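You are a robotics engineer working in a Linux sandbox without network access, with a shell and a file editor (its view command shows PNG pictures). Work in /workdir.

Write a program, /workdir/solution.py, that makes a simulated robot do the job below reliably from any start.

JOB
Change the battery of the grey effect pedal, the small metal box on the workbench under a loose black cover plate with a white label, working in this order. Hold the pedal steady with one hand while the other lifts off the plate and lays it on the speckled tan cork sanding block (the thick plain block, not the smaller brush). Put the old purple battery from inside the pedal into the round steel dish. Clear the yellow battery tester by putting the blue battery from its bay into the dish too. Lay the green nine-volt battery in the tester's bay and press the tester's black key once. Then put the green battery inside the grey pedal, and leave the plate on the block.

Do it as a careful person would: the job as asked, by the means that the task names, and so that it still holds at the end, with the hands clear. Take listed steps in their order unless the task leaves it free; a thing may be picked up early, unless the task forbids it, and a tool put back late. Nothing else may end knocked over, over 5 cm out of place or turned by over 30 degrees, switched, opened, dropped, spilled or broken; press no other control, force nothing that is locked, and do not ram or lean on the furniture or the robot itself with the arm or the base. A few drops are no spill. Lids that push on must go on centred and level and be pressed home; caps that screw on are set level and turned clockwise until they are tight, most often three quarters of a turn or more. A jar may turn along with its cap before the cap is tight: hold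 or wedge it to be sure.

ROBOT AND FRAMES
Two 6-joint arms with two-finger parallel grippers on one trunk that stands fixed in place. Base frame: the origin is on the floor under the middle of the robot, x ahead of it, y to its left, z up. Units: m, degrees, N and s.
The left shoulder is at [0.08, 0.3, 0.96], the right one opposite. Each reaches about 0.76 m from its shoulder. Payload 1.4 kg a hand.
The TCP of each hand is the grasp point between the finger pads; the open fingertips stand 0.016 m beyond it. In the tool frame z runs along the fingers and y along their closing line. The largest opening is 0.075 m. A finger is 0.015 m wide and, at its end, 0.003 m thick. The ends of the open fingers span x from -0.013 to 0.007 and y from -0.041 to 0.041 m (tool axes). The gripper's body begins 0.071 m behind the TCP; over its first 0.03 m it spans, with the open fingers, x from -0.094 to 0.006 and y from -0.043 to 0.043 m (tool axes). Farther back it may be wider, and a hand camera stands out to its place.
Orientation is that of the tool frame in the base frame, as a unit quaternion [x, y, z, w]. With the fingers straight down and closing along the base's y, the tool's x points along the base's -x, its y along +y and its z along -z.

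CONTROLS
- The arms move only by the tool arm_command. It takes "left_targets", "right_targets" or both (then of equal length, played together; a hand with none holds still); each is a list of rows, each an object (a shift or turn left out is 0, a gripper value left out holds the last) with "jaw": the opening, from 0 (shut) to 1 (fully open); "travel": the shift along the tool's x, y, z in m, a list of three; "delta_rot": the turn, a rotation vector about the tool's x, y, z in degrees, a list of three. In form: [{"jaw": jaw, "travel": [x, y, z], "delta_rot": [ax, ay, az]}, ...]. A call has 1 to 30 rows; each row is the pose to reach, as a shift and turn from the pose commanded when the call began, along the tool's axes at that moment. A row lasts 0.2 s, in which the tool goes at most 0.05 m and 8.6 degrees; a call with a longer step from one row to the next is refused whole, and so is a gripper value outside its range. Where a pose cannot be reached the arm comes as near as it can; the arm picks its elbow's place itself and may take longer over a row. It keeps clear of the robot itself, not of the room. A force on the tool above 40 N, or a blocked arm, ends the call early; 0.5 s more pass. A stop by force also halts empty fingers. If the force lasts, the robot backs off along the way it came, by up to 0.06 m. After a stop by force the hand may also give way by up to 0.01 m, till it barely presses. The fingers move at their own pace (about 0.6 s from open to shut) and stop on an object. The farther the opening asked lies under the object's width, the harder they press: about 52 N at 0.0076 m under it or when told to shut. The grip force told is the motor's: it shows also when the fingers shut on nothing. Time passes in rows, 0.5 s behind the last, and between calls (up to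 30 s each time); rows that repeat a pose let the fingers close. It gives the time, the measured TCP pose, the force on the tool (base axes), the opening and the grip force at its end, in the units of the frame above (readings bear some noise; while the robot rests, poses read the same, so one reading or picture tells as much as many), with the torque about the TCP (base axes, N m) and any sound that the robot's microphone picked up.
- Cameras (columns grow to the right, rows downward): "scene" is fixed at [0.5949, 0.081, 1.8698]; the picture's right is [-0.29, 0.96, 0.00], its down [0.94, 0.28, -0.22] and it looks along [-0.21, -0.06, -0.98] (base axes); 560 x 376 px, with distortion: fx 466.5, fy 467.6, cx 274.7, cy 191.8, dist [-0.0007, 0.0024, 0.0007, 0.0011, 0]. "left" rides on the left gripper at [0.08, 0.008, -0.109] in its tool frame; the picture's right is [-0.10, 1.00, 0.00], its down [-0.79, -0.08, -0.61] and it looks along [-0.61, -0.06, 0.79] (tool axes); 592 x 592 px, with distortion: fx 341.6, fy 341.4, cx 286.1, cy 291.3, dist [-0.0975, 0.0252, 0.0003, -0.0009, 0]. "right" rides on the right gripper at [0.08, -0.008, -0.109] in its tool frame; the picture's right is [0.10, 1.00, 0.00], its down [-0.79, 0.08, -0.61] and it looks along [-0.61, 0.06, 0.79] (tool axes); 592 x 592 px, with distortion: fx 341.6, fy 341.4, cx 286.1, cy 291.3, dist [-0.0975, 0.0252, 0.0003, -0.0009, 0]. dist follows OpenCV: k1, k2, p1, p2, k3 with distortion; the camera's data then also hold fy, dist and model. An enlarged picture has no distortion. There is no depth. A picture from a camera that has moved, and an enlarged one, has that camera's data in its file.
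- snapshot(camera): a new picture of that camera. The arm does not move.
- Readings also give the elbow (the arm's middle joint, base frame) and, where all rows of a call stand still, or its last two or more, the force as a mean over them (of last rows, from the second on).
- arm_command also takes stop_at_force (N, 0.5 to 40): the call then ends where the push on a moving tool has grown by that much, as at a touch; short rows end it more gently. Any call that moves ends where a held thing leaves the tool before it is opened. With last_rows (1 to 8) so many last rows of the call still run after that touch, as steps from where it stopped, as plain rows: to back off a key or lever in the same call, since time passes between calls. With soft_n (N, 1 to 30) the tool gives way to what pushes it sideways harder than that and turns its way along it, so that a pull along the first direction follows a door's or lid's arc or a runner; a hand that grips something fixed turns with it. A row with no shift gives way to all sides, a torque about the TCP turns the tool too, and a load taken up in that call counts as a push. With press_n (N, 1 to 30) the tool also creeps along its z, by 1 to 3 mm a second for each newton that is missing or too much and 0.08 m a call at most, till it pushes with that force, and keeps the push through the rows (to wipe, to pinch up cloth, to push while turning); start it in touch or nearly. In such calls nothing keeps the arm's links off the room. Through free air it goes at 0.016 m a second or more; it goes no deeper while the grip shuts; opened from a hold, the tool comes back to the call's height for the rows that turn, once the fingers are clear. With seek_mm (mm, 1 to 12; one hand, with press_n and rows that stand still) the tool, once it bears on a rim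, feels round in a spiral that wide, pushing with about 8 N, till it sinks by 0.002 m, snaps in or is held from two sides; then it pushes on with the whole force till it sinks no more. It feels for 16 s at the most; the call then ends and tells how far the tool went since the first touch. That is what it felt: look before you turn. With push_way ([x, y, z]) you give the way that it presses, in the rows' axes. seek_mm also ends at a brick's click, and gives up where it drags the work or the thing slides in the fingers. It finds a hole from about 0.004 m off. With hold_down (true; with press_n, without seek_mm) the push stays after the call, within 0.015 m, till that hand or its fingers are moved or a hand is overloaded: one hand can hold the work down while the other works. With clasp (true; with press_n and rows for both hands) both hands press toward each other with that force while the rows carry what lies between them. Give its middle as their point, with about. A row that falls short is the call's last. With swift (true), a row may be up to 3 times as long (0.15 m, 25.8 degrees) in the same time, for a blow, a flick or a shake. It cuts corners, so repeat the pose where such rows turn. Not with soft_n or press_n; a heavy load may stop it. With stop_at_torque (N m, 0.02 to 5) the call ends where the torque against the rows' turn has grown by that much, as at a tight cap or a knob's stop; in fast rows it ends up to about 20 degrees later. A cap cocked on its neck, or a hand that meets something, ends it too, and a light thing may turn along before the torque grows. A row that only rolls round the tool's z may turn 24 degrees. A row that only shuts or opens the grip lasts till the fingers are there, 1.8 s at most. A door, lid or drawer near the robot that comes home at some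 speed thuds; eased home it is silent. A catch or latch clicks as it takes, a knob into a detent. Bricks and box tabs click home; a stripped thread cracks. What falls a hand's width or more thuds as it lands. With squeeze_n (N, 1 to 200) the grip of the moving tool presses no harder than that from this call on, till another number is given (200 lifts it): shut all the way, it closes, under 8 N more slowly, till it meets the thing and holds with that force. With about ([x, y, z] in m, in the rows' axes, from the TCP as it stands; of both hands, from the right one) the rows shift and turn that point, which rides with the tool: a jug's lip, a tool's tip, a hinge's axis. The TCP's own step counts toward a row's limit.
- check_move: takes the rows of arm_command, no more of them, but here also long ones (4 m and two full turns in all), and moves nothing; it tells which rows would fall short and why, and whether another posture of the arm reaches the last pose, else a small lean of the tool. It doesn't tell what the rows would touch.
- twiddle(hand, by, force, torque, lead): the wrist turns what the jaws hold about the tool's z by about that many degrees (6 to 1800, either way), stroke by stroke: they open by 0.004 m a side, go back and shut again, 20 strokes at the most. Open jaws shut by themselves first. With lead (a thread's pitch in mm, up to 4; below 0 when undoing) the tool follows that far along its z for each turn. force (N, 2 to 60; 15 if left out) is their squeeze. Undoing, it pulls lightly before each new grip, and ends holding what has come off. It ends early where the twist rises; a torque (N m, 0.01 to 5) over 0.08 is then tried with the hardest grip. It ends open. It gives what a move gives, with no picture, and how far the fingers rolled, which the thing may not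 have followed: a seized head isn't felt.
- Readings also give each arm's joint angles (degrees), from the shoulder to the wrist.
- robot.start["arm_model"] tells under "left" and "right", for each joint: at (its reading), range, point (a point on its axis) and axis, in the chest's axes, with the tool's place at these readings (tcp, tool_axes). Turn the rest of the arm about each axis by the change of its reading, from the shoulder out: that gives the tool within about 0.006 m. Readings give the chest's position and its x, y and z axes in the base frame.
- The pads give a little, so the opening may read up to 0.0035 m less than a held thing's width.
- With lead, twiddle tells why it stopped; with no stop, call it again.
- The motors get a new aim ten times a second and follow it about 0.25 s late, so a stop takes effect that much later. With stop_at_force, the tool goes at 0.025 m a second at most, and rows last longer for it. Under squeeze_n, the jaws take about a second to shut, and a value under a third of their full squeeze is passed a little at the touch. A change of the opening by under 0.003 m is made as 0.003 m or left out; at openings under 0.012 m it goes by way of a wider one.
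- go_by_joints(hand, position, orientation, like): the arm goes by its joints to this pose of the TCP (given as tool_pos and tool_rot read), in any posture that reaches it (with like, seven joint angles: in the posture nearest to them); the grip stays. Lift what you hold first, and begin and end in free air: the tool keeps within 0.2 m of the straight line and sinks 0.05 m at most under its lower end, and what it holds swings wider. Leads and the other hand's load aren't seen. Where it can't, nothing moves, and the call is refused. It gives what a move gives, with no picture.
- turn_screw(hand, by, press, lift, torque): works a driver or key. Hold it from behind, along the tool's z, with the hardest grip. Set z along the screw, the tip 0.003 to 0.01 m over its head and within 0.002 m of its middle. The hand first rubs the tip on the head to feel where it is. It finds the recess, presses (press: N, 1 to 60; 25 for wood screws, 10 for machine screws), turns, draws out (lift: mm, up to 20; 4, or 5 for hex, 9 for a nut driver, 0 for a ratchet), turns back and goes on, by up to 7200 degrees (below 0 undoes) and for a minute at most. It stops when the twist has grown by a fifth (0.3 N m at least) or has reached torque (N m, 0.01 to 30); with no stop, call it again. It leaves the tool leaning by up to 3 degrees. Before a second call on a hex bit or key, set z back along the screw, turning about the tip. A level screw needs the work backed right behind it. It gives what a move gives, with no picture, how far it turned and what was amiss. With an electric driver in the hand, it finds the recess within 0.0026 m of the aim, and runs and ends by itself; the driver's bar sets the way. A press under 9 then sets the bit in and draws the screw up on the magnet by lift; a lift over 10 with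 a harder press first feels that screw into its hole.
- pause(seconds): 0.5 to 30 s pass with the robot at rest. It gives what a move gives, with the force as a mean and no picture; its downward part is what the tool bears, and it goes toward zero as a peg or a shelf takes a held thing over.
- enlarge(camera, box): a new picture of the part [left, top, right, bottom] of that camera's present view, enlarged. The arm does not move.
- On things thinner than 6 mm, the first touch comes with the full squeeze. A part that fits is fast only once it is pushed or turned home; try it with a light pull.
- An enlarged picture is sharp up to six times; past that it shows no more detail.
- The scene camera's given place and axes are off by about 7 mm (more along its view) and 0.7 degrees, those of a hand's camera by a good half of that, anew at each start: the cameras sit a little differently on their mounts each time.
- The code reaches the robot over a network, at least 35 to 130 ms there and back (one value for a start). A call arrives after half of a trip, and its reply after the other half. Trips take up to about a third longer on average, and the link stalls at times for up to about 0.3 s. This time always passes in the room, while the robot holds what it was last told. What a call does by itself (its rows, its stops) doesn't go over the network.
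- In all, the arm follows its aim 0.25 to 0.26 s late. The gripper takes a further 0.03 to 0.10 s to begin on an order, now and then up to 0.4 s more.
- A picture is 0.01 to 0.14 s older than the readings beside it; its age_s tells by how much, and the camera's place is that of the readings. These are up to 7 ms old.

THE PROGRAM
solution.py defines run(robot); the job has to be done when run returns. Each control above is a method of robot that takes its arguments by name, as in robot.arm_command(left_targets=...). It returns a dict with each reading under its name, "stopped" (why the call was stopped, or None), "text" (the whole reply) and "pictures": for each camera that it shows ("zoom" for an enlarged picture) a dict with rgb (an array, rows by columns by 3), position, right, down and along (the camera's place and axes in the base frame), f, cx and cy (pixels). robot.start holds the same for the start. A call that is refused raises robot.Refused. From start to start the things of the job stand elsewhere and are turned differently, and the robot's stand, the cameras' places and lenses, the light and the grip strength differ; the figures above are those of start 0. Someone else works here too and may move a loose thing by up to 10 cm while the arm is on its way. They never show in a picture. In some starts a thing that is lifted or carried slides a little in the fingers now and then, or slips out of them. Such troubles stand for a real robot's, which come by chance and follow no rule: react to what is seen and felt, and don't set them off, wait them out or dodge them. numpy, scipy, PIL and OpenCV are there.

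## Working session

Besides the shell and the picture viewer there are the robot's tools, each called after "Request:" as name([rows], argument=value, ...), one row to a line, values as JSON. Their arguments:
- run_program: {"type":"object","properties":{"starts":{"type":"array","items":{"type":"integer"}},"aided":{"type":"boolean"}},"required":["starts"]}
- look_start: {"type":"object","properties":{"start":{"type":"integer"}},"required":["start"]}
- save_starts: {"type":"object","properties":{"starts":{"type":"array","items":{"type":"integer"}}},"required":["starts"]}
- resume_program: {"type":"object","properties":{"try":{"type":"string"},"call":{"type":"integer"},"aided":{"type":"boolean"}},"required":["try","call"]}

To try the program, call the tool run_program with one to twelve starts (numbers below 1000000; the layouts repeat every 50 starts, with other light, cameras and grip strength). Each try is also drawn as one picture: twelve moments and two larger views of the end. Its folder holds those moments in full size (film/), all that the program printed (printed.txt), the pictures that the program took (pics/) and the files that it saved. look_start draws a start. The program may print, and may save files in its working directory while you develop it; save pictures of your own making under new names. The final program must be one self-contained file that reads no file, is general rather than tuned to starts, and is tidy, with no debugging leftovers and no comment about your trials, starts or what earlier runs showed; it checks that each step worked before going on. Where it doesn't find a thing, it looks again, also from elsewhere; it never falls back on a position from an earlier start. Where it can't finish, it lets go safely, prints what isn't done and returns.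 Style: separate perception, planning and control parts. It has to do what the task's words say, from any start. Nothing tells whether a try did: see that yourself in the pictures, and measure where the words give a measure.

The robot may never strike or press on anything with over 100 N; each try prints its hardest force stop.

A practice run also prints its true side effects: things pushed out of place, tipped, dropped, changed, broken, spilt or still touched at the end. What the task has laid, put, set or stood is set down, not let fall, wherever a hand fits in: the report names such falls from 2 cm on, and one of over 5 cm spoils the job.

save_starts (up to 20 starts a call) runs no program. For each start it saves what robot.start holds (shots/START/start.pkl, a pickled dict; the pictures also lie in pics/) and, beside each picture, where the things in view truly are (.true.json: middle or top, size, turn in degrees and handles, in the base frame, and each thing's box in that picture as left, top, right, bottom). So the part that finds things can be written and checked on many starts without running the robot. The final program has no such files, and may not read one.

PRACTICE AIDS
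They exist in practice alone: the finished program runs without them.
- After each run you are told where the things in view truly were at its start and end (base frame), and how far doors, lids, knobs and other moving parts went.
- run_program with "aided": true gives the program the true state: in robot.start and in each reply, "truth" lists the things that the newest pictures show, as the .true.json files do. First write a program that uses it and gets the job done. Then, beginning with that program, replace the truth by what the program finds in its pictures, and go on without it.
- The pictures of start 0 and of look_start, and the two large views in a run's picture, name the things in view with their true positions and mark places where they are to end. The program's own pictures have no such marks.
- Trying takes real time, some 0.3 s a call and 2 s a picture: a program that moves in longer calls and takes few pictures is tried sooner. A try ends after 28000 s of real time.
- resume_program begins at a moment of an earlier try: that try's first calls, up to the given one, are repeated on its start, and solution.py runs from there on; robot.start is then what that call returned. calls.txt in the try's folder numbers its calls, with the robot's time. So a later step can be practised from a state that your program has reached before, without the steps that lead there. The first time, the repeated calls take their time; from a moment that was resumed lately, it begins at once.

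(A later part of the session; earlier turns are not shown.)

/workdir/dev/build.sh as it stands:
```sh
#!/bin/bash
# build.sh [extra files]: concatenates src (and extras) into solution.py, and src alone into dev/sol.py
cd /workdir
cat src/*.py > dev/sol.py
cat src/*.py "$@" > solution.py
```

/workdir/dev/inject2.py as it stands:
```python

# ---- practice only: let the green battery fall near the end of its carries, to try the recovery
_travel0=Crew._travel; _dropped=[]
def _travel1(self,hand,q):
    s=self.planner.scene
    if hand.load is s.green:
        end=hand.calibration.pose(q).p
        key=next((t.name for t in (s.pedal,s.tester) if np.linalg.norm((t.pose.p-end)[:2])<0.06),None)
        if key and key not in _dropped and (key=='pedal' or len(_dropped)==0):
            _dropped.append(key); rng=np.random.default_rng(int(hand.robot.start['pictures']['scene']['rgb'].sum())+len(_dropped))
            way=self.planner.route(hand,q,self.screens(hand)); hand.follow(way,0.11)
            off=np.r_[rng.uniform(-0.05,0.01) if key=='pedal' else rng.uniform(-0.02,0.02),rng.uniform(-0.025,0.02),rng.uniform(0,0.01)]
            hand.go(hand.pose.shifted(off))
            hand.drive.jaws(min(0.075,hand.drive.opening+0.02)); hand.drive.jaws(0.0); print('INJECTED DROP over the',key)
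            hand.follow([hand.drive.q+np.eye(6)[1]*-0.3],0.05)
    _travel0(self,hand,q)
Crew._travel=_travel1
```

```bash
cd /workdir; cat src/62_hand.py src/64_lookout.py src/70_job.py
```

```text
# ======================================================================================
# Control: a hand with its camera
# ======================================================================================

class Hand:
    """Moves a gripper in true coordinates, and knows what it holds."""

    def __init__(self, robot, side):
        self.robot, self.side, self.sign = robot, side, 1 if side == "left" else -1
        self.drive = Drive(robot, side)
        self.calibration = Calibration(self.drive.model)
        self.mount = self.drive.tool.inverse() @ View(robot.start["pictures"][side]).pose
        self.gains = None
        self.load = self.grip = self.firm_grip = None

    @property
    def pose(self):
        return self.calibration.pose(self.drive.q)

    def balls(self):
        balls = hand_balls(round(self.drive.opening, 3), self.sign)
        if self.load is None:
            return balls
        load = self.load.shape.balls
        return np.vstack([balls, np.c_[self.grip.local(load[:, :3]), load[:, 3]]])

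    def tip_balls(self):
        """The points of the fingers and of their load."""
        balls = self.balls()
        return balls[balls[:, 3] == 0]

    def obstacle(self, pose=None, opening=None):
        """This hand as a thing to keep away from, as it is or as it will be."""
        q = self.drive.q if pose is None else self.calibration.solve(pose)[0]
        return Thing(f"{self.side} hand", hand_shape(opening or self.drive.opening, self.sign),
                     self.calibration.pose(q), self.drive.model.spine(q))

    # Seeing

    def calibrate_mount(self):
        """Fix the camera's place on the hand by where it sees the fingertips."""
        reply = self.robot.enlarge(camera=self.side, box=[156, 150, 426, 420])
        view = View(reply["pictures"]["zoom"])
        view.pose = self.drive.tool.inverse() @ view.pose
        fingers = Thing("fingers", fingers_shape(self.drive.opening), Pose())
        fit = Fit(view, spread(4.5 * MM, 0.35), [(fingers, spread(0, 0))]).search()
        if fit.quality(fingers) < 0.65:
            return False
        self.mount = fit.camera
        return True

    def view(self):
        picture = self.robot.snapshot(camera=self.side)["pictures"][self.side]
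        view = View(picture, 1.0 if self.gains is None else self.gains)
        view.pose = self.pose @ self.mount
        balls = hand_balls(round(self.drive.opening, 3), self.sign)
        x, y, z, radius = balls.T
        fingers, body = radius == 0, (radius > 0) & (x < 0) & (z > -0.1)
        for part in (fingers & (y > 0), fingers & (y < 0), body):
            view.cover(self.pose(balls[part, :3]), balls[part, 3] + 1.5 * MM)
        if self.gains is None:
            self.gains = view.balance()
        return view

    def check_grip(self, view, others):
        """Measure how the load sits in the fingers: it may slide and swing between them."""
        load = self.load.at(self.pose @ self.firm_grip.inverse())
        slopes = np.kron(np.eye(2), self.pose.R)
        slopes[:3, 3:] = np.cross(self.pose.R.T, load.pose.p - self.pose(TIP)).T
        # One picture tells distances worst, so the pick may have been off along the line of sight.
        depth, fits = np.r_[unit(load.pose.p - view.pose.p) * 2 * MM, 0, 0, 0], []
        for slide, swing in ((1.2 * MM, 2), (5 * MM, 12)):
            play = np.diag(np.r_[slide, 0.8 * MM, slide, np.radians([1.5, swing, 1.5])] ** 2)
            doubt = slopes @ play @ slopes.T + np.outer(depth, depth)
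            fits.append(Fit(view, spread(0, 0), [(load, doubt)], others).search(12, 2))
            if fits[0].quality(load) > 0.88 and fits[0].cost < 12:
                break
        firm, loose = (fit.quality(load) - 0.01 * fit.cost for fit in (fits[0], fits[-1]))
        fit = fits[-1] if loose > firm + 0.12 else fits[0]
        if fit.quality(load) > 0.5:
            self.load.pose = fit.pose_of(load)
            self.grip = self.load.pose.inverse() @ self.pose
            if fit is not fits[0]:
                self.firm_grip = self.grip

    def hide_in(self, view):
        """Mark this arm as hiding part of another camera's picture."""
        joints, balls = self.drive.model.forward(self.drive.q)[1], self.balls()
        for k in range(1, 4):
            view.cover(joints[k:k + 2], np.full(2, 0.045))
        x, _, z, _ = balls.T
        for part in (z > -0.06, (z <= -0.06) & (x < 0), x >= 0.02):
            view.cover(self.pose(balls[part, :3]), balls[part, 3] + 4 * MM)

    # Moving

    def angles(self, pose):
        q, margin = self.calibration.solve(pose)
        if margin < 0.5:
            raise Mishap(f"the {self.side} arm does not reach there")
        return q

    def follow(self, path, speed, free=True):
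        """Go through joint waypoints. Near full stretch the arm is given time to come to rest."""
        ends = Pose.stack([self.pose, self.calibration.pose(path[-1])])
        dwell = 5 if self.calibration.spare(ends).min() < 8 else 0
        stopped = self.drive.follow(path, speed, free, dwell)
        if self.load is not None:
            self.load.pose = self.pose @ self.grip.inverse()
            if stopped:
                self.drive.jaws(0.0)
            if not self.has_load():
                lost = self._let_go(TUMBLED)
                raise Slip(f"the {lost.name} slipped out of the {self.side} hand", lost)
        if stopped:
            raise Blocked(f"the {self.side} arm stopped ({stopped})", self)

    def go(self, pose, speed=0.06, free=True):
        """Move the tool along a straight line."""
        count = math.ceil(max(self.pose.gap(pose)[0], MM) / 0.025)
        way = [self.angles(self.pose.toward(pose, (k + 1) / count)) for k in range(count)]
        self.follow(way, speed, free)

    def rise(self, by, speed=0.06):
        """Straight up as far as the arm reaches, else up at the shoulder."""
        goal = self.pose.raised(by)
        if self.calibration.solve(goal)[1] > 2 and self.calibration.spare(goal) > 5:
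            self.go(goal, speed)
        else:
            self.follow([self.drive.q - np.eye(6)[1] * by / 0.008], speed)

    def miss(self, goal):
        """How far a goal is off: across the fingers, along them, in height and in heading."""
        across = unit(goal.R[:, 1] * [1, 1, 0])
        error, along = goal.p - self.pose.p, np.cross(across, Z)
        return np.array([error @ across, error @ along, error[2],
                         math.degrees(math.asin(self.pose.R[:, 1] @ along))])

    def trim(self, goal, tolerance):
        """Small sideways corrections, made at the wrist, where friction matters least."""
        across, scale = unit(goal.R[:, 1] * [1, 1, 0]), np.array([1 / MM, 1 / MM, 0.3 / MM, 1])
        axes = np.array([across, np.cross(across, Z), Z])
        gain, last, height = 0.9, np.zeros(4), self.miss(goal)[2]
        for _ in range(4):
            miss = self.miss(goal) - [0, 0, height, 0]
            if (np.abs(miss) < 0.6 * np.array([tolerance, 1.5 * tolerance, np.inf, 1.2])).all():
                return
            if miss * scale @ last < -0.5 * last @ last:
                gain /= 2
            last, slopes = miss * scale, self.drive.model.slopes(self.drive.q)[1][:, 3:]
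            slopes = scale[:, None] * np.vstack([axes @ slopes[:3], np.degrees(slopes[5])])
            step = np.linalg.solve(slopes.T @ slopes + 0.05 * np.eye(3), slopes.T @ last)
            step = np.r_[0, 0, 0, gain * np.clip(step, -2, 2)]
            self.follow([self.drive.q + step], 0.03, free=False)

    def steer(self, goal, tolerance):
        """Bring the tool closer to a goal; tells whether it was there already."""
        miss, angle = np.abs(self.miss(goal)), self.pose.gap(goal)[1]
        allowed = tolerance, 1.5 * tolerance + 0.5 * MM, 4 * MM, 1.2 + tolerance / MM / 2
        if (miss < allowed).all() and angle < 4:
            return True
        if miss[:3].max() > 4 * MM or angle > 3:
            self.go(goal)
        self.trim(goal, tolerance)
        return False

    def lower(self, point, push=0.0, slack=2 * MM):
        """Down to a point in the present attitude; gives how far above it the tool ends.

        The arm is soft: aiming `push` lower only makes sure of a touch.
        """
        R, extra, short = self.pose.R, 0.0, np.inf
        for _ in range(3):
            self.go(Pose(point - Z * (push + extra), R), 0.025, free=False)
            last, short = short, self.pose.p[2] - point[2]
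            if short < slack or last - short < 2 * MM:
                break
            extra = min(short, 5 * MM)
        return short

    # Gripping

    def _let_go(self, doubt):
        thing, self.load, self.grip, self.firm_grip = self.load, None, None, None
        thing.held, thing.handled, thing.doubt, thing.trust = False, True, doubt, 0.0
        return thing

    def open(self, opening):
        if self.load is not None:
            self._let_go(TOUCHED)
            self.drive.jaws(opening, relax=True)
        elif abs(opening - self.drive.opening) > 1.5 * MM:
            self.drive.jaws(opening)

    def has_load(self, excess=4 * MM):
        return -7 * MM < self.drive.opening - width_at(self.load, self.grip) < excess

    def take(self, thing, squeeze):
        """Shut the fingers on a thing; tells if they have it, and no wall along with it."""
        opening = self.drive.opening
        self.drive.jaws(0.0, squeeze)
        self.load, self.grip = thing, seated(thing.pose.inverse() @ self.pose)
        if not self.has_load(0.5 * MM):
            self._let_go(TUMBLED)
            self.drive.jaws(opening)
            return False
        # A battery held by its ends is shorter where the fingers are over its terminals.
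        missing = max(0.0, width_at(thing, self.grip) - self.drive.opening - MM)
        self.grip = self.firm_grip = self.grip.shifted(-X * abs(self.grip.R[0, 1]) * missing / 2)
        thing.held, thing.outlines = True, None
        return True


# ======================================================================================
# Control: both hands, and getting the cameras to where they see
# ======================================================================================

class Crew:
    """The two hands, which keep out of each other's way."""

    def __init__(self, robot, planner):
        self.planner, self.holder = planner, None
        self.left, self.right = self.hands = Hand(robot, "left"), Hand(robot, "right")

    def free(self):
        return [hand for hand in self.hands if hand is not self.holder]

    def idle(self):
        return [hand for hand in self.free() if hand.load is None]

    def carrier(self):
        return next((hand for hand in self.hands if hand.load is not None), None)

    def fixed(self):
        """The hand that stays where it is, as an obstacle."""
        return [self.holder.obstacle()] if self.holder else []

    def screens(self, hand):
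        return [other.obstacle() for other in self.hands if other is not hand]

    def travel(self, hand, q):
        """Over everything to a place above `q`, once the other hand is out of the way."""
        self.park(*(other for other in self.idle() if other is not hand))
        self._travel(hand, q)

    def _travel(self, hand, q):
        route = self.planner.route(hand, q, self.screens(hand))
        hand.follow(route, 0.15 if hand.load is None else 0.11)

    def park(self, *hands):
        for hand in hands:
            rest = Pose((0.27, 0.34 * hand.sign, 1.06), lean(0, 15))
            if hand.pose.gap(rest)[0] > 0.04:
                self._travel(hand, hand.angles(rest))

    def withdraw(self, hand):
        """Straight up till the fingers and their load are over the things around them."""
        height = self.planner.headroom(hand.pose, hand.tip_balls())
        if height > 0:
            hand.rise(height + 2 * MM)


class Lookout:
    """Takes pictures and keeps the scene and the hands' calibrations up to date."""

    SWEEP = [(0.44, 0.12), (0.44, -0.12), (0.56, 0.2), (0.56, -0.2), (0.42, 0.32), (0.42, -0.32),
             (0.54, 0.02), (0.54, -0.02), (0.64, 0.3), (0.64, -0.3), (0.62, 0.08), (0.62, -0.08)]

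    def __init__(self, robot, scene, planner, crew):
        self.robot, self.scene, self.planner, self.crew = robot, scene, planner, crew
        self.gains, self.last = None, None

    def look(self, hand, *wanted):
        """One picture from a hand: it places the hand, its load and the things in view.

        Gives the things that it shows; those `wanted` or missing are sought all over it.
        Where all seem out of place at once, it is more likely the hand that is.
        """
        scene, screens = self.scene, self.crew.screens(hand) + [hand.load] * (hand.load is not None)
        fallen = [(thing, thing.pose) for thing in wanted if thing.outlines]
        for jolted in (False, True):
            view = hand.view()
            scene.fade_lookalikes(view)
            if hand.load is not None:
                hand.check_grip(view, scene.standing())
            camera_spread = hand.calibration.expect(hand.drive.q, view.pose, jolted)
            fit, seen, missing = scene.track(view, camera_spread, screens)
            if fit or len(missing) < 2:
                break
        camera, found = fit.camera if fit else view.pose, []
        for thing in scene.things:
            if thing in missing:
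                thing.doubt, thing.trust = thing.doubt + ROUGH, min(thing.trust, 0.62)
            quality = fit.quality(thing) if thing in seen else 0.0
            unsure = not quality or max(quality, thing.trust) < 0.86
            if thing in missing or thing in wanted and unsure:
                least = min(0.85, max(thing.trust, 0.62 * (thing not in wanted)) + 0.05)
                found.append(scene.find(thing, view, camera, screens, max(least, quality + 0.05)))
        if any(found):
            fit, seen, _ = scene.track(view, camera_spread, screens)
        if fit:
            hand.calibration.learn(hand.drive.q, fit)
            self.last = view, fit.camera
            for thing, before in fallen:
                if thing.outlines.judge(view, fit.camera, before, scene.standing(thing) + screens):
                    seen.append(thing)
        if hand.load is not None:
            hand.load.pose = hand.pose @ hand.grip.inverse()
        return seen

    def survey(self):
        """A picture from the fixed camera, with the idle hands out of it; gives what it shows."""
        scene = self.scene
        self.crew.park(*self.crew.idle())
        view = View(self.robot.snapshot(camera="scene")["pictures"]["scene"],
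                    1.0 if self.gains is None else self.gains)
        for hand in self.crew.hands:
            hand.hide_in(view)
        if self.gains is None:
            self.gains = view.balance()
        scene.fade_lookalikes(view)
        fit, seen, _ = scene.track(view, spread(3 * MM, 0.2), close=False)
        camera = fit.camera if fit else view.pose
< truncated lines 324-364 >
...(55, -55):
                self.look_at(battery.pose.p, battery, 0.105, swing, hand)
        self.scene.read_print(battery, *self.last)

    def _leads(self, thing):
        """Points to look at, each with a distance and a swing of the hand."""
        if thing.pose is not None:
            yield thing.pose.p, 0.105, 0
            thing.doubt = thing.doubt + ROUGH
        self.survey()
        for distance, swing in ((0.105, 0), (0.13, 50), (0.09, -50)):
            if thing.pose is not None:
                yield thing.pose.p, distance, swing
        for swing, (x, y) in itertools.product((0, 45), self.SWEEP):
            yield np.array([x, y, BENCH]), 0.16, swing

    def get_ready(self):
        """Raise the hands, find the things from above, and calibrate each hand's camera."""
        crew = self.crew
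        for hand in crew.hands:
            if hand.pose.p[2] < 0.98:
                hand.go(Pose((0.28, 0.3 * hand.sign, 1.0), lean(0, 4)), 0.12)
        self.survey()
        for hand in crew.hands:
            for x, y in ((0.46, 0.1), (0.5, 0.24), (0.46, 0.34)):
                backdrop = np.array([x, y * hand.sign, BENCH])
                crew.travel(hand, self.planner.viewpoint(hand, backdrop, 0.16))
                if hand.calibrate_mount():
                    break
            self.look(hand)


# ======================================================================================
# Control: the job
# ======================================================================================

class Job:
    """The steps of the battery change; each checks its result and may be tried again."""

    def __init__(self, robot):
        self.robot, self.scene = robot, Scene()
        self.planner = Planner(self.scene)
        self.crew = Crew(robot, self.planner)
        self.lookout = Lookout(robot, self.scene, self.planner, self.crew)
        self.false_alarms, self.hold_opening, self.key_pressed = 0, None, False

    def persist(self, step, *arguments):
        """Carry out a step; after a mishap, draw back, take stock and begin it again."""
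        self.false_alarms, mishap = 0, None
        for _ in range(12):
            try:
                if mishap:
                    self.recover(mishap)
                return step(*arguments)
            except (Mishap, self.robot.Refused) as error:
                mishap = error
                print(f"Trying again: {error.args[0]}.")
        raise Stuck(mishap.args[0])

    def recover(self, mishap):
        if isinstance(mishap, Slip):
            lost = mishap.args[1]
            lost.pose, lost.fell = self.scene.settled(lost), True
        # What is in the way of a blocked hand may be the other one, so that goes first.
        blocked = isinstance(mishap, Blocked) and mishap.args[1]
        for hand in sorted(self.crew.free(), key=lambda hand: hand is blocked):
            self.crew.withdraw(hand)
            if blocked and hand.load is None:
                self.crew.park(hand)
        if isinstance(mishap, Misplaced):
            self.false_alarms += 1
            self.lookout.survey()

    def setback(self, hand, reason):
        """A mishap that speaks against the hand's present pose."""
        self.planner.setbacks.append(hand.pose)
        return Mishap(reason)

    def approach(self, move, aim, tolerance, last_gap):
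        """Line the hand up over aim(), which is asked anew after each look.

        It looks from on high, from just over the things nearby, and from `last_gap` over the aim.
        """
        hand, anchor, planned = move.hand, move.anchor, aim()
        wanted = [anchor] * (anchor in self.scene.things)
        entry = max(last_gap, self.planner.headroom(planned, hand.tip_balls()))

        def check(must_show=False):
            seen = self.lookout.look(hand, *wanted)
            shift, angle = aim().gap(planned)
            unseen = wanted and (not anchor.measured or must_show and anchor not in seen)
            if shift > 0.015 or angle > 10 or unseen and self.false_alarms < 3:
                self.planner.setbacks.append(planned)
                raise Misplaced(f"the {anchor.name} is not where it was")
            if clearance(hand.balls(), aim(), self.scene.standing(anchor), floor=False) < -4 * MM:
                raise Misplaced(f"something is in the way to the {anchor.name}")

        self.crew.travel(hand, hand.angles(planned.raised(entry)))
        check(must_show=anchor.fell)
        hand.follow([hand.angles(aim().raised(entry))], 0.06)
        for gap in (entry, last_gap) if entry > last_gap + 8 * MM else (entry,):
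            if gap < entry:
                hand.lower(aim().raised(gap).p, slack=np.inf)
            for _ in range(5):
                check()
                if hand.steer(aim().raised(gap), tolerance):
                    break

    def pick(self, move):
        hand, thing = move.hand, move.anchor
        run_up = self.planner.run_up(move, self.crew.fixed())

        def aim():
            return thing.pose @ move.tool.shifted(run_up)

        hand.open(move.opening)
        depth = thing.top - lowest(hand.tip_balls(), aim())
        spare = (move.opening - width_at(thing, move.tool)) / 2
        tolerance = 1.2 * MM if run_up.any() else float(np.clip(spare / 3, 0.6 * MM, 1.2 * MM))
        self.approach(move, aim, tolerance, depth + 6 * MM)
        short = hand.lower(aim().p, max(0.0, 7.5 * MM - depth), depth / 3)
        if short > max(0.55 * depth, 1.8 * MM) or run_up.any() and not self.slide_in(move, -run_up):
            thing.doubt = thing.doubt + TOUCHED
            raise self.setback(hand, f"the fingers do not get round the {thing.name}")
        lift = self.planner.lift(thing, thing.pose)
        if not hand.take(thing, 60):
            raise self.setback(hand, f"the {hand.side} hand has no clean grip on the {thing.name}")
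        hand.rise(lift)

    def slide_in(self, move, way):
        """Step level along `way` till the fingers are round the thing; tells if they get there."""
        hand, thing, ahead = move.hand, move.anchor, move.anchor.pose.R @ unit(way)
        for _ in range(math.ceil(np.linalg.norm(way) / 0.007) + 4):
            self.lookout.look(hand, thing)
            goal = thing.pose @ move.tool
            rest = (goal.p - hand.pose.p) @ ahead
            if rest < 3 * MM and (np.abs(hand.miss(goal)[[0, 2]]) < 4 * MM).all():
                return True
            hand.trim(goal.shifted(-ahead * rest), 0.8 * MM)
            hand.go(Pose(goal.p - ahead * max(0.0, rest - 8 * MM), hand.pose.R), 0.025, free=False)
            thing.doubt = thing.doubt + spread(1.5 * MM, 2, 0, 0)
        return False

    def put(self, hand, stop, goal):
        """Set the hand's load down at a stop on the way to the goal, or at the goal itself."""
        thing, balls = hand.load, hand.load.shape.balls
        self.lookout.look(hand)
        choice = self.planner.set_down(self.crew.free(), hand, stop, goal, self.crew.fixed())
        if choice is None:
            raise Stuck(f"there is no place for the {thing.name}")
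        move, stop = choice
        spot = move.tool @ hand.grip.inverse()

        def aim(R=None):
            """The planned tool pose, shifted for how the load now sits in the fingers."""
            tool, wanted = move.anchor.pose @ move.tool, move.anchor.pose @ spot
            tool = Pose(tool.p, tool.R if R is None else R)
            actual = tool @ hand.grip.inverse()
            higher = lowest(balls, wanted) - lowest(balls, actual)
            return tool.shifted([*(wanted.p - actual.p)[:2], higher])

        rest = move.anchor.pose @ spot
        drop = lowest(balls, rest) - self.scene.support(rest.p)
        self.approach(move, aim, stop.tolerance, self.planner.lift(thing, rest))
        if hand.lower(aim(hand.pose.R).p, 4 * MM * (drop < 2 * MM), 3 * MM) > 5.5 * MM:
            raise self.setback(hand, f"the {thing.name} meets something on its way down")
        hand.open(move.opening)
        thing.pose, thing.fell = self.scene.settled(thing), False
        self.crew.withdraw(hand)

    def move(self, thing, goal):
        """Get a thing to its goal, and see that it is there."""
        crew, lookout, hand = self.crew, self.lookout, self.crew.carrier()
        for detours in range(6):
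            stop = None
            if not thing.held:
                self.release_pedal()
                lookout.inspect(thing, hand)
                if goal.anchor.pose is not None and goal.met(thing) and not thing.fell:
                    return
            if not goal.anchor.measured:
                lookout.inspect(goal.anchor)
            if thing is self.scene.plate and not thing.held:
                self.lift_plate(goal)
            if not thing.held:
                carry = self.planner.next_carry(crew.hands, thing, goal, detours)
                if carry is None and goal.met(thing):
                    return
                if carry is None:
                    raise Stuck(f"no hand can take the {thing.name} to the {goal.anchor.name}")
                pick, stop = carry
                self.pick(pick)
            hand = crew.carrier()
            self.put(hand, stop, goal)
        raise Stuck(f"the {thing.name} does not get to the {goal.anchor.name}")

    def lift_plate(self, goal):
        """Hold the pedal and take the plate. Once that is off, it may be taken without a hold."""
        if not self.scene.pedal.measured:
            self.lookout.inspect(self.scene.pedal)
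        pair = self.planner.hold_and_pick(self.crew.hands, goal)
        if pair:
            self.hold_pedal(pair[0])
            self.pick(pair[1])
        elif self.scene.covered(self.scene.pedal):
            raise Stuck("the pedal cannot be held while its plate is lifted")

    def hold_pedal(self, move):
        """Pinch the pedal. Shut all the way on a corner, the fingers could wring it round."""
        crew, hand, pedal = self.crew, move.hand, move.anchor
        corner = abs(move.tool.R[1, 1]) > 0.2
        least, push = (9 * MM, 2.5 * MM) if corner else (0.0, 0.0)
        self.lookout.inspect(pedal, hand)
        hand.open(move.opening)
        self.approach(move, lambda: pedal.pose @ move.tool, 1.5 * MM, 16 * MM)
        if hand.lower((pedal.pose @ move.tool).p, push, 2.5 * MM - push / 2) > 4 * MM - push / 2:
            raise self.setback(hand, "the fingers do not get round the pedal's wall")
        hand.drive.jaws(least, 12)
        for thing in (pedal, self.scene.plate):
            thing.doubt = thing.doubt + ROUGH
        if not least + 1.3 * MM < hand.drive.opening < move.opening - 2 * MM:
            hand.open(move.opening)
            raise self.setback(hand, "the fingers missed the pedal's wall")
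        crew.holder, self.hold_opening = hand, move.opening

    def release_pedal(self):
        hand, self.crew.holder = self.crew.holder, None
        if hand is not None:
            hand.open(self.hold_opening)
            self.scene.pedal.doubt = ROUGH
            self.crew.withdraw(hand)

    def test_battery(self):
        """Lay the green battery in the bay and press the key; its click tells that it went down."""
        tester, green = self.scene.tester, self.scene.green
        if self.key_pressed:
            return
        bay = InBay(self.scene, tester)
        self.move(green, bay)
        if green.trust < 0.88:
            # From one side alone, a battery that leans on the bay's wall can pass for a level one.
            self.lookout.look_at(green.pose.p, green, 0.105, 55)
        move = min(map(self.planner.press, self.crew.hands), key=cost_of)
        if move is None:
            raise Stuck("no hand reaches the tester's key")
        hand = move.hand
        hand.open(0.0)
        self.approach(move, lambda: tester.pose @ move.tool, 1.2 * MM, 9 * MM)
        if not bay.met(green):
            raise Misplaced("the green battery is no longer in the bay")
        hand.drive.sounds.clear()
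        try:
            for push in (12 * MM, 24 * MM):
                if not any("click" in sound for sound in hand.drive.sounds):
                    hand.lower((tester.pose @ move.tool).p, push, np.inf)
            pressed_at = hand.pose
            hand.rise(0.02)
        finally:
            self.key_pressed = any("click" in sound for sound in hand.drive.sounds)
        if not self.key_pressed:
            self.planner.setbacks.append(pressed_at)
            raise Mishap("the key did not click")

    def review(self, goals):
        """See from above that all is where it was put, and mend what is not."""
        seen = self.lookout.survey()
        for thing, goal in goals:
            if thing not in seen or not goal.met(thing):
                self.move(thing, goal)

    def clear_hands(self):
        """Set down whatever is held, let go of the pedal and draw the hands back."""
        carrier = self.crew.carrier()
        if carrier:
            try:
                self.put(carrier, None, OnBench(self.scene, self.planner.stops(carrier.pose.p)))
            except (Mishap, Stuck):
                if carrier.load is not None:
                    self.put_down_here(carrier)
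        self.release_pedal()
        self.crew.park(*self.crew.idle())

    def put_down_here(self, hand):
        gap = lowest(hand.balls(), hand.pose) - self.scene.support(hand.load.pose.p)
        hand.lower(hand.pose.p - Z * gap, push=6 * MM)
        hand.open(min(OPENING, hand.drive.opening + 8 * MM))
        self.crew.withdraw(hand)

    def steps(self):
        """What is to be done, in its order: (words, method, arguments)."""
        scene = self.scene
        goals = [(scene.plate, OnBlock(scene, scene.block)),
                 (scene.purple, InDish(scene, scene.dish)),
                 (scene.blue, InDish(scene, scene.dish)),
                 (scene.green, InPedal(scene, scene.pedal))]
        return [("look over the bench", self.lookout.get_ready, ()),
                ("hold the pedal and lay its plate on the block", self.move, goals[0]),
                ("put the purple battery into the dish", self.move, goals[1]),
                ("put the blue battery into the dish", self.move, goals[2]),
                ("test the green battery", self.test_battery, ()),
                ("put the green battery into the pedal", self.move, goals[3]),
                ("check the result", self.review, (goals,))]

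    def run(self):
        to_do = self.steps()
        try:
            while to_do:
                self.persist(to_do[0][1], *to_do[0][2])
                to_do.pop(0)
        except Exception as reason:  # Whatever stops the job, the hands are to let go safely.
            print(f"Stopping: {reason}.")
        try:
            self.persist(self.clear_hands)
        except Stuck:
            to_do.append(("draw the hands back",))
        left_over = "; ".join(step[0] for step in to_do)
        print(f"Not done: {left_over}." if to_do else "The battery is changed.")


def run(robot):
    Job(robot).run()
```

```bash
cd /workdir; grep -n "Trying again" -B16 -A10 runs/038_start162/trace.txt | cut -c1-240 | head -60
```

```text
12-  look #12 right 0.6s/m16 corr [ 4.8 15.6  5.5  4.9 -2.1  1.4] pla 0.90/206 e[8.6 9.3 0.5]-0 | ped 0.96/129 e[ 9.1  9.9 -0. ]0 | tes 0.85/220 e[ 9.5 11.2  0. ]-0 | blu 0.98/25 e[10.5 10.4  0.5]0 | gre 0.89/50 e[ 9.7 10.   0.5]0
13-MOVE plate
14-INSPECT plate
15-   #13 t=34 right rows=18  [ 258.9 -350.5 1057.5] w=75.0 g=0 F= [2.1 0.7 2.3]
16-   #14 t=39 left rows=21  [ 427.4   29.7 1041.1] w=75.0 g=0 F= [-3.8  3.5 -2.9]
17-  look #15 left 0.7s/m13 corr [ 0.6  1.4 -1.1  0.3  0.1 -0. ] pla 0.88/206 e[8.6 9.8 0.5]-0 | ped 0.98/126 e[9.4 9.2 0. ]1 | tes 0.84/190 e[ 9.5 11.6  0. ]-1 | dis 0.87/107 e[ 9.4 10.7  0. ] | blu 1.00/36 e[10.3  9.9  0.5]0 | gre 1.00/39
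18-INSPECT pedal
19-   #16 t=45 left rows=21  [ 261.1  325.1 1062.9] w=75.0 g=0 F= [ 2.3 -0.3  3.1]
20-   #17 t=51 right rows=24  [ 446.9   10.2 1000.9] w=75.0 g=0 F= [-3.4 -2.2 -1.9]
21-  look #18 right 0.9s/m29 corr [-1.7 -0.1 -1.  -0.3  0.4 -0.1] pla 0.92/206 e[ 8.5 10.1  0.5]-0 | ped 0.91/132 e[ 9.6 10.1  0. ]0 | tes 0.82/119 e[ 9.7 10.8  0. ]-0 | blo 0.93/71 e[ 8.6  9.1 -0. ]0 | dis 0.91/151 e[ 9.1 10.  -0. ] | blu 
22-   #19 t=53 right rows=1 jaw=18.0 [ 448.8   12.  1000.6] w=18.0 g=0 F= [1.3 0.3 0.8]
23- approach right pedal cost 1.87 at [539.2  18.2 933.5] yaw 90 pitch 55 roll 0 open 18
24-   #20 t=56 right rows=15  [537.4   4.2 962.7] w=18.0 g=0 F= [-4.7 -1.  -0.1]
25-  look #21 right 0.6s/m25 corr [-3.6 -1.1 -0.7  0.  -0.5 -0.1] pla 0.78/198 e[10.2  8.3  0.5]-0 | ped 0.92/173 e[ 9.1 12.7  0. ]0 | blo? 0.07/45 e[ 8.6  9.1 -0. ]0 | dis 0.67/154 e[ 8.8  9.3 -0. ]
26-   #22 t=58 right rows=3  [537.3   7.5 928.1] w=18.0 g=0 F= [8.3 3.3 0.8]
27-  look #23 right 1.1s/m18 corr [0. 0. 0. 0. 0. 0.] ped? 0.31/110 e[ 9.1 12.7  0. ]0
28:PRINT Trying again: the pedal is not where it was.
29-   #24 t=61 right rows=3  [539.4   8.9 943.9] w=18.0 g=0 F= [ 2.1  1.2 -0.3]
30-   #25 t=66 right rows=26  [ 258.8 -347.3 1049.4] w=18.0 g=0 F= [-1.   0.1 -3.6]
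31-  survey #26 0.9s pla 0.72/206 e[10.2  8.3  0.5]-0 | ped 0.98/139 e[ 9.1 12.7  0. ]0 | tes 0.83/198 e[ 9.7 10.8  0. ]-0 | blo 0.95/104 e[ 8.6  9.1 -0. ]0 | dis 0.99/180 e[ 8.8  9.3 -0. ] | blu 0.91/50 e[10.4 10.1  0.5]0 | gre 0.98/40 e[ 
32-MOVE plate
33-INSPECT plate
34-   #27 t=72 left rows=21  [ 427.7   27.7 1043.1] w=75.0 g=0 F= [-3.9  3.5 -4.2]
35-  look #28 left 0.7s/m12 corr [ 0.5 -0.9 -0.2  0.1  0.1  0. ] pla 0.89/206 e[8.9 9.3 0.5]-0 | ped 0.98/127 e[9.6 8.6 0. ]1 | tes 0.85/197 e[ 9.5 11.2  0. ]-1 | dis 0.87/105 e[ 9.4 10.3 -0. ] | blu 0.99/36 e[10.6  9.6  0.5]0 | gre 0.99/39
36-INSPECT pedal
37-   #29 t=84 left rows=21  [ 259.9  326.7 1063.5] w=75.0 g=0 F= [ 1.6 -0.9  1.5]
38-   #30 t=89 right rows=24  [ 452.    10.9 1000. ] w=18.0 g=0 F= [-5.  -4.6 -2.7]
```

```bash
cd /workdir; dev/build.sh dev/dbg.py dev/inject2.py
```

```text
(no output)
```

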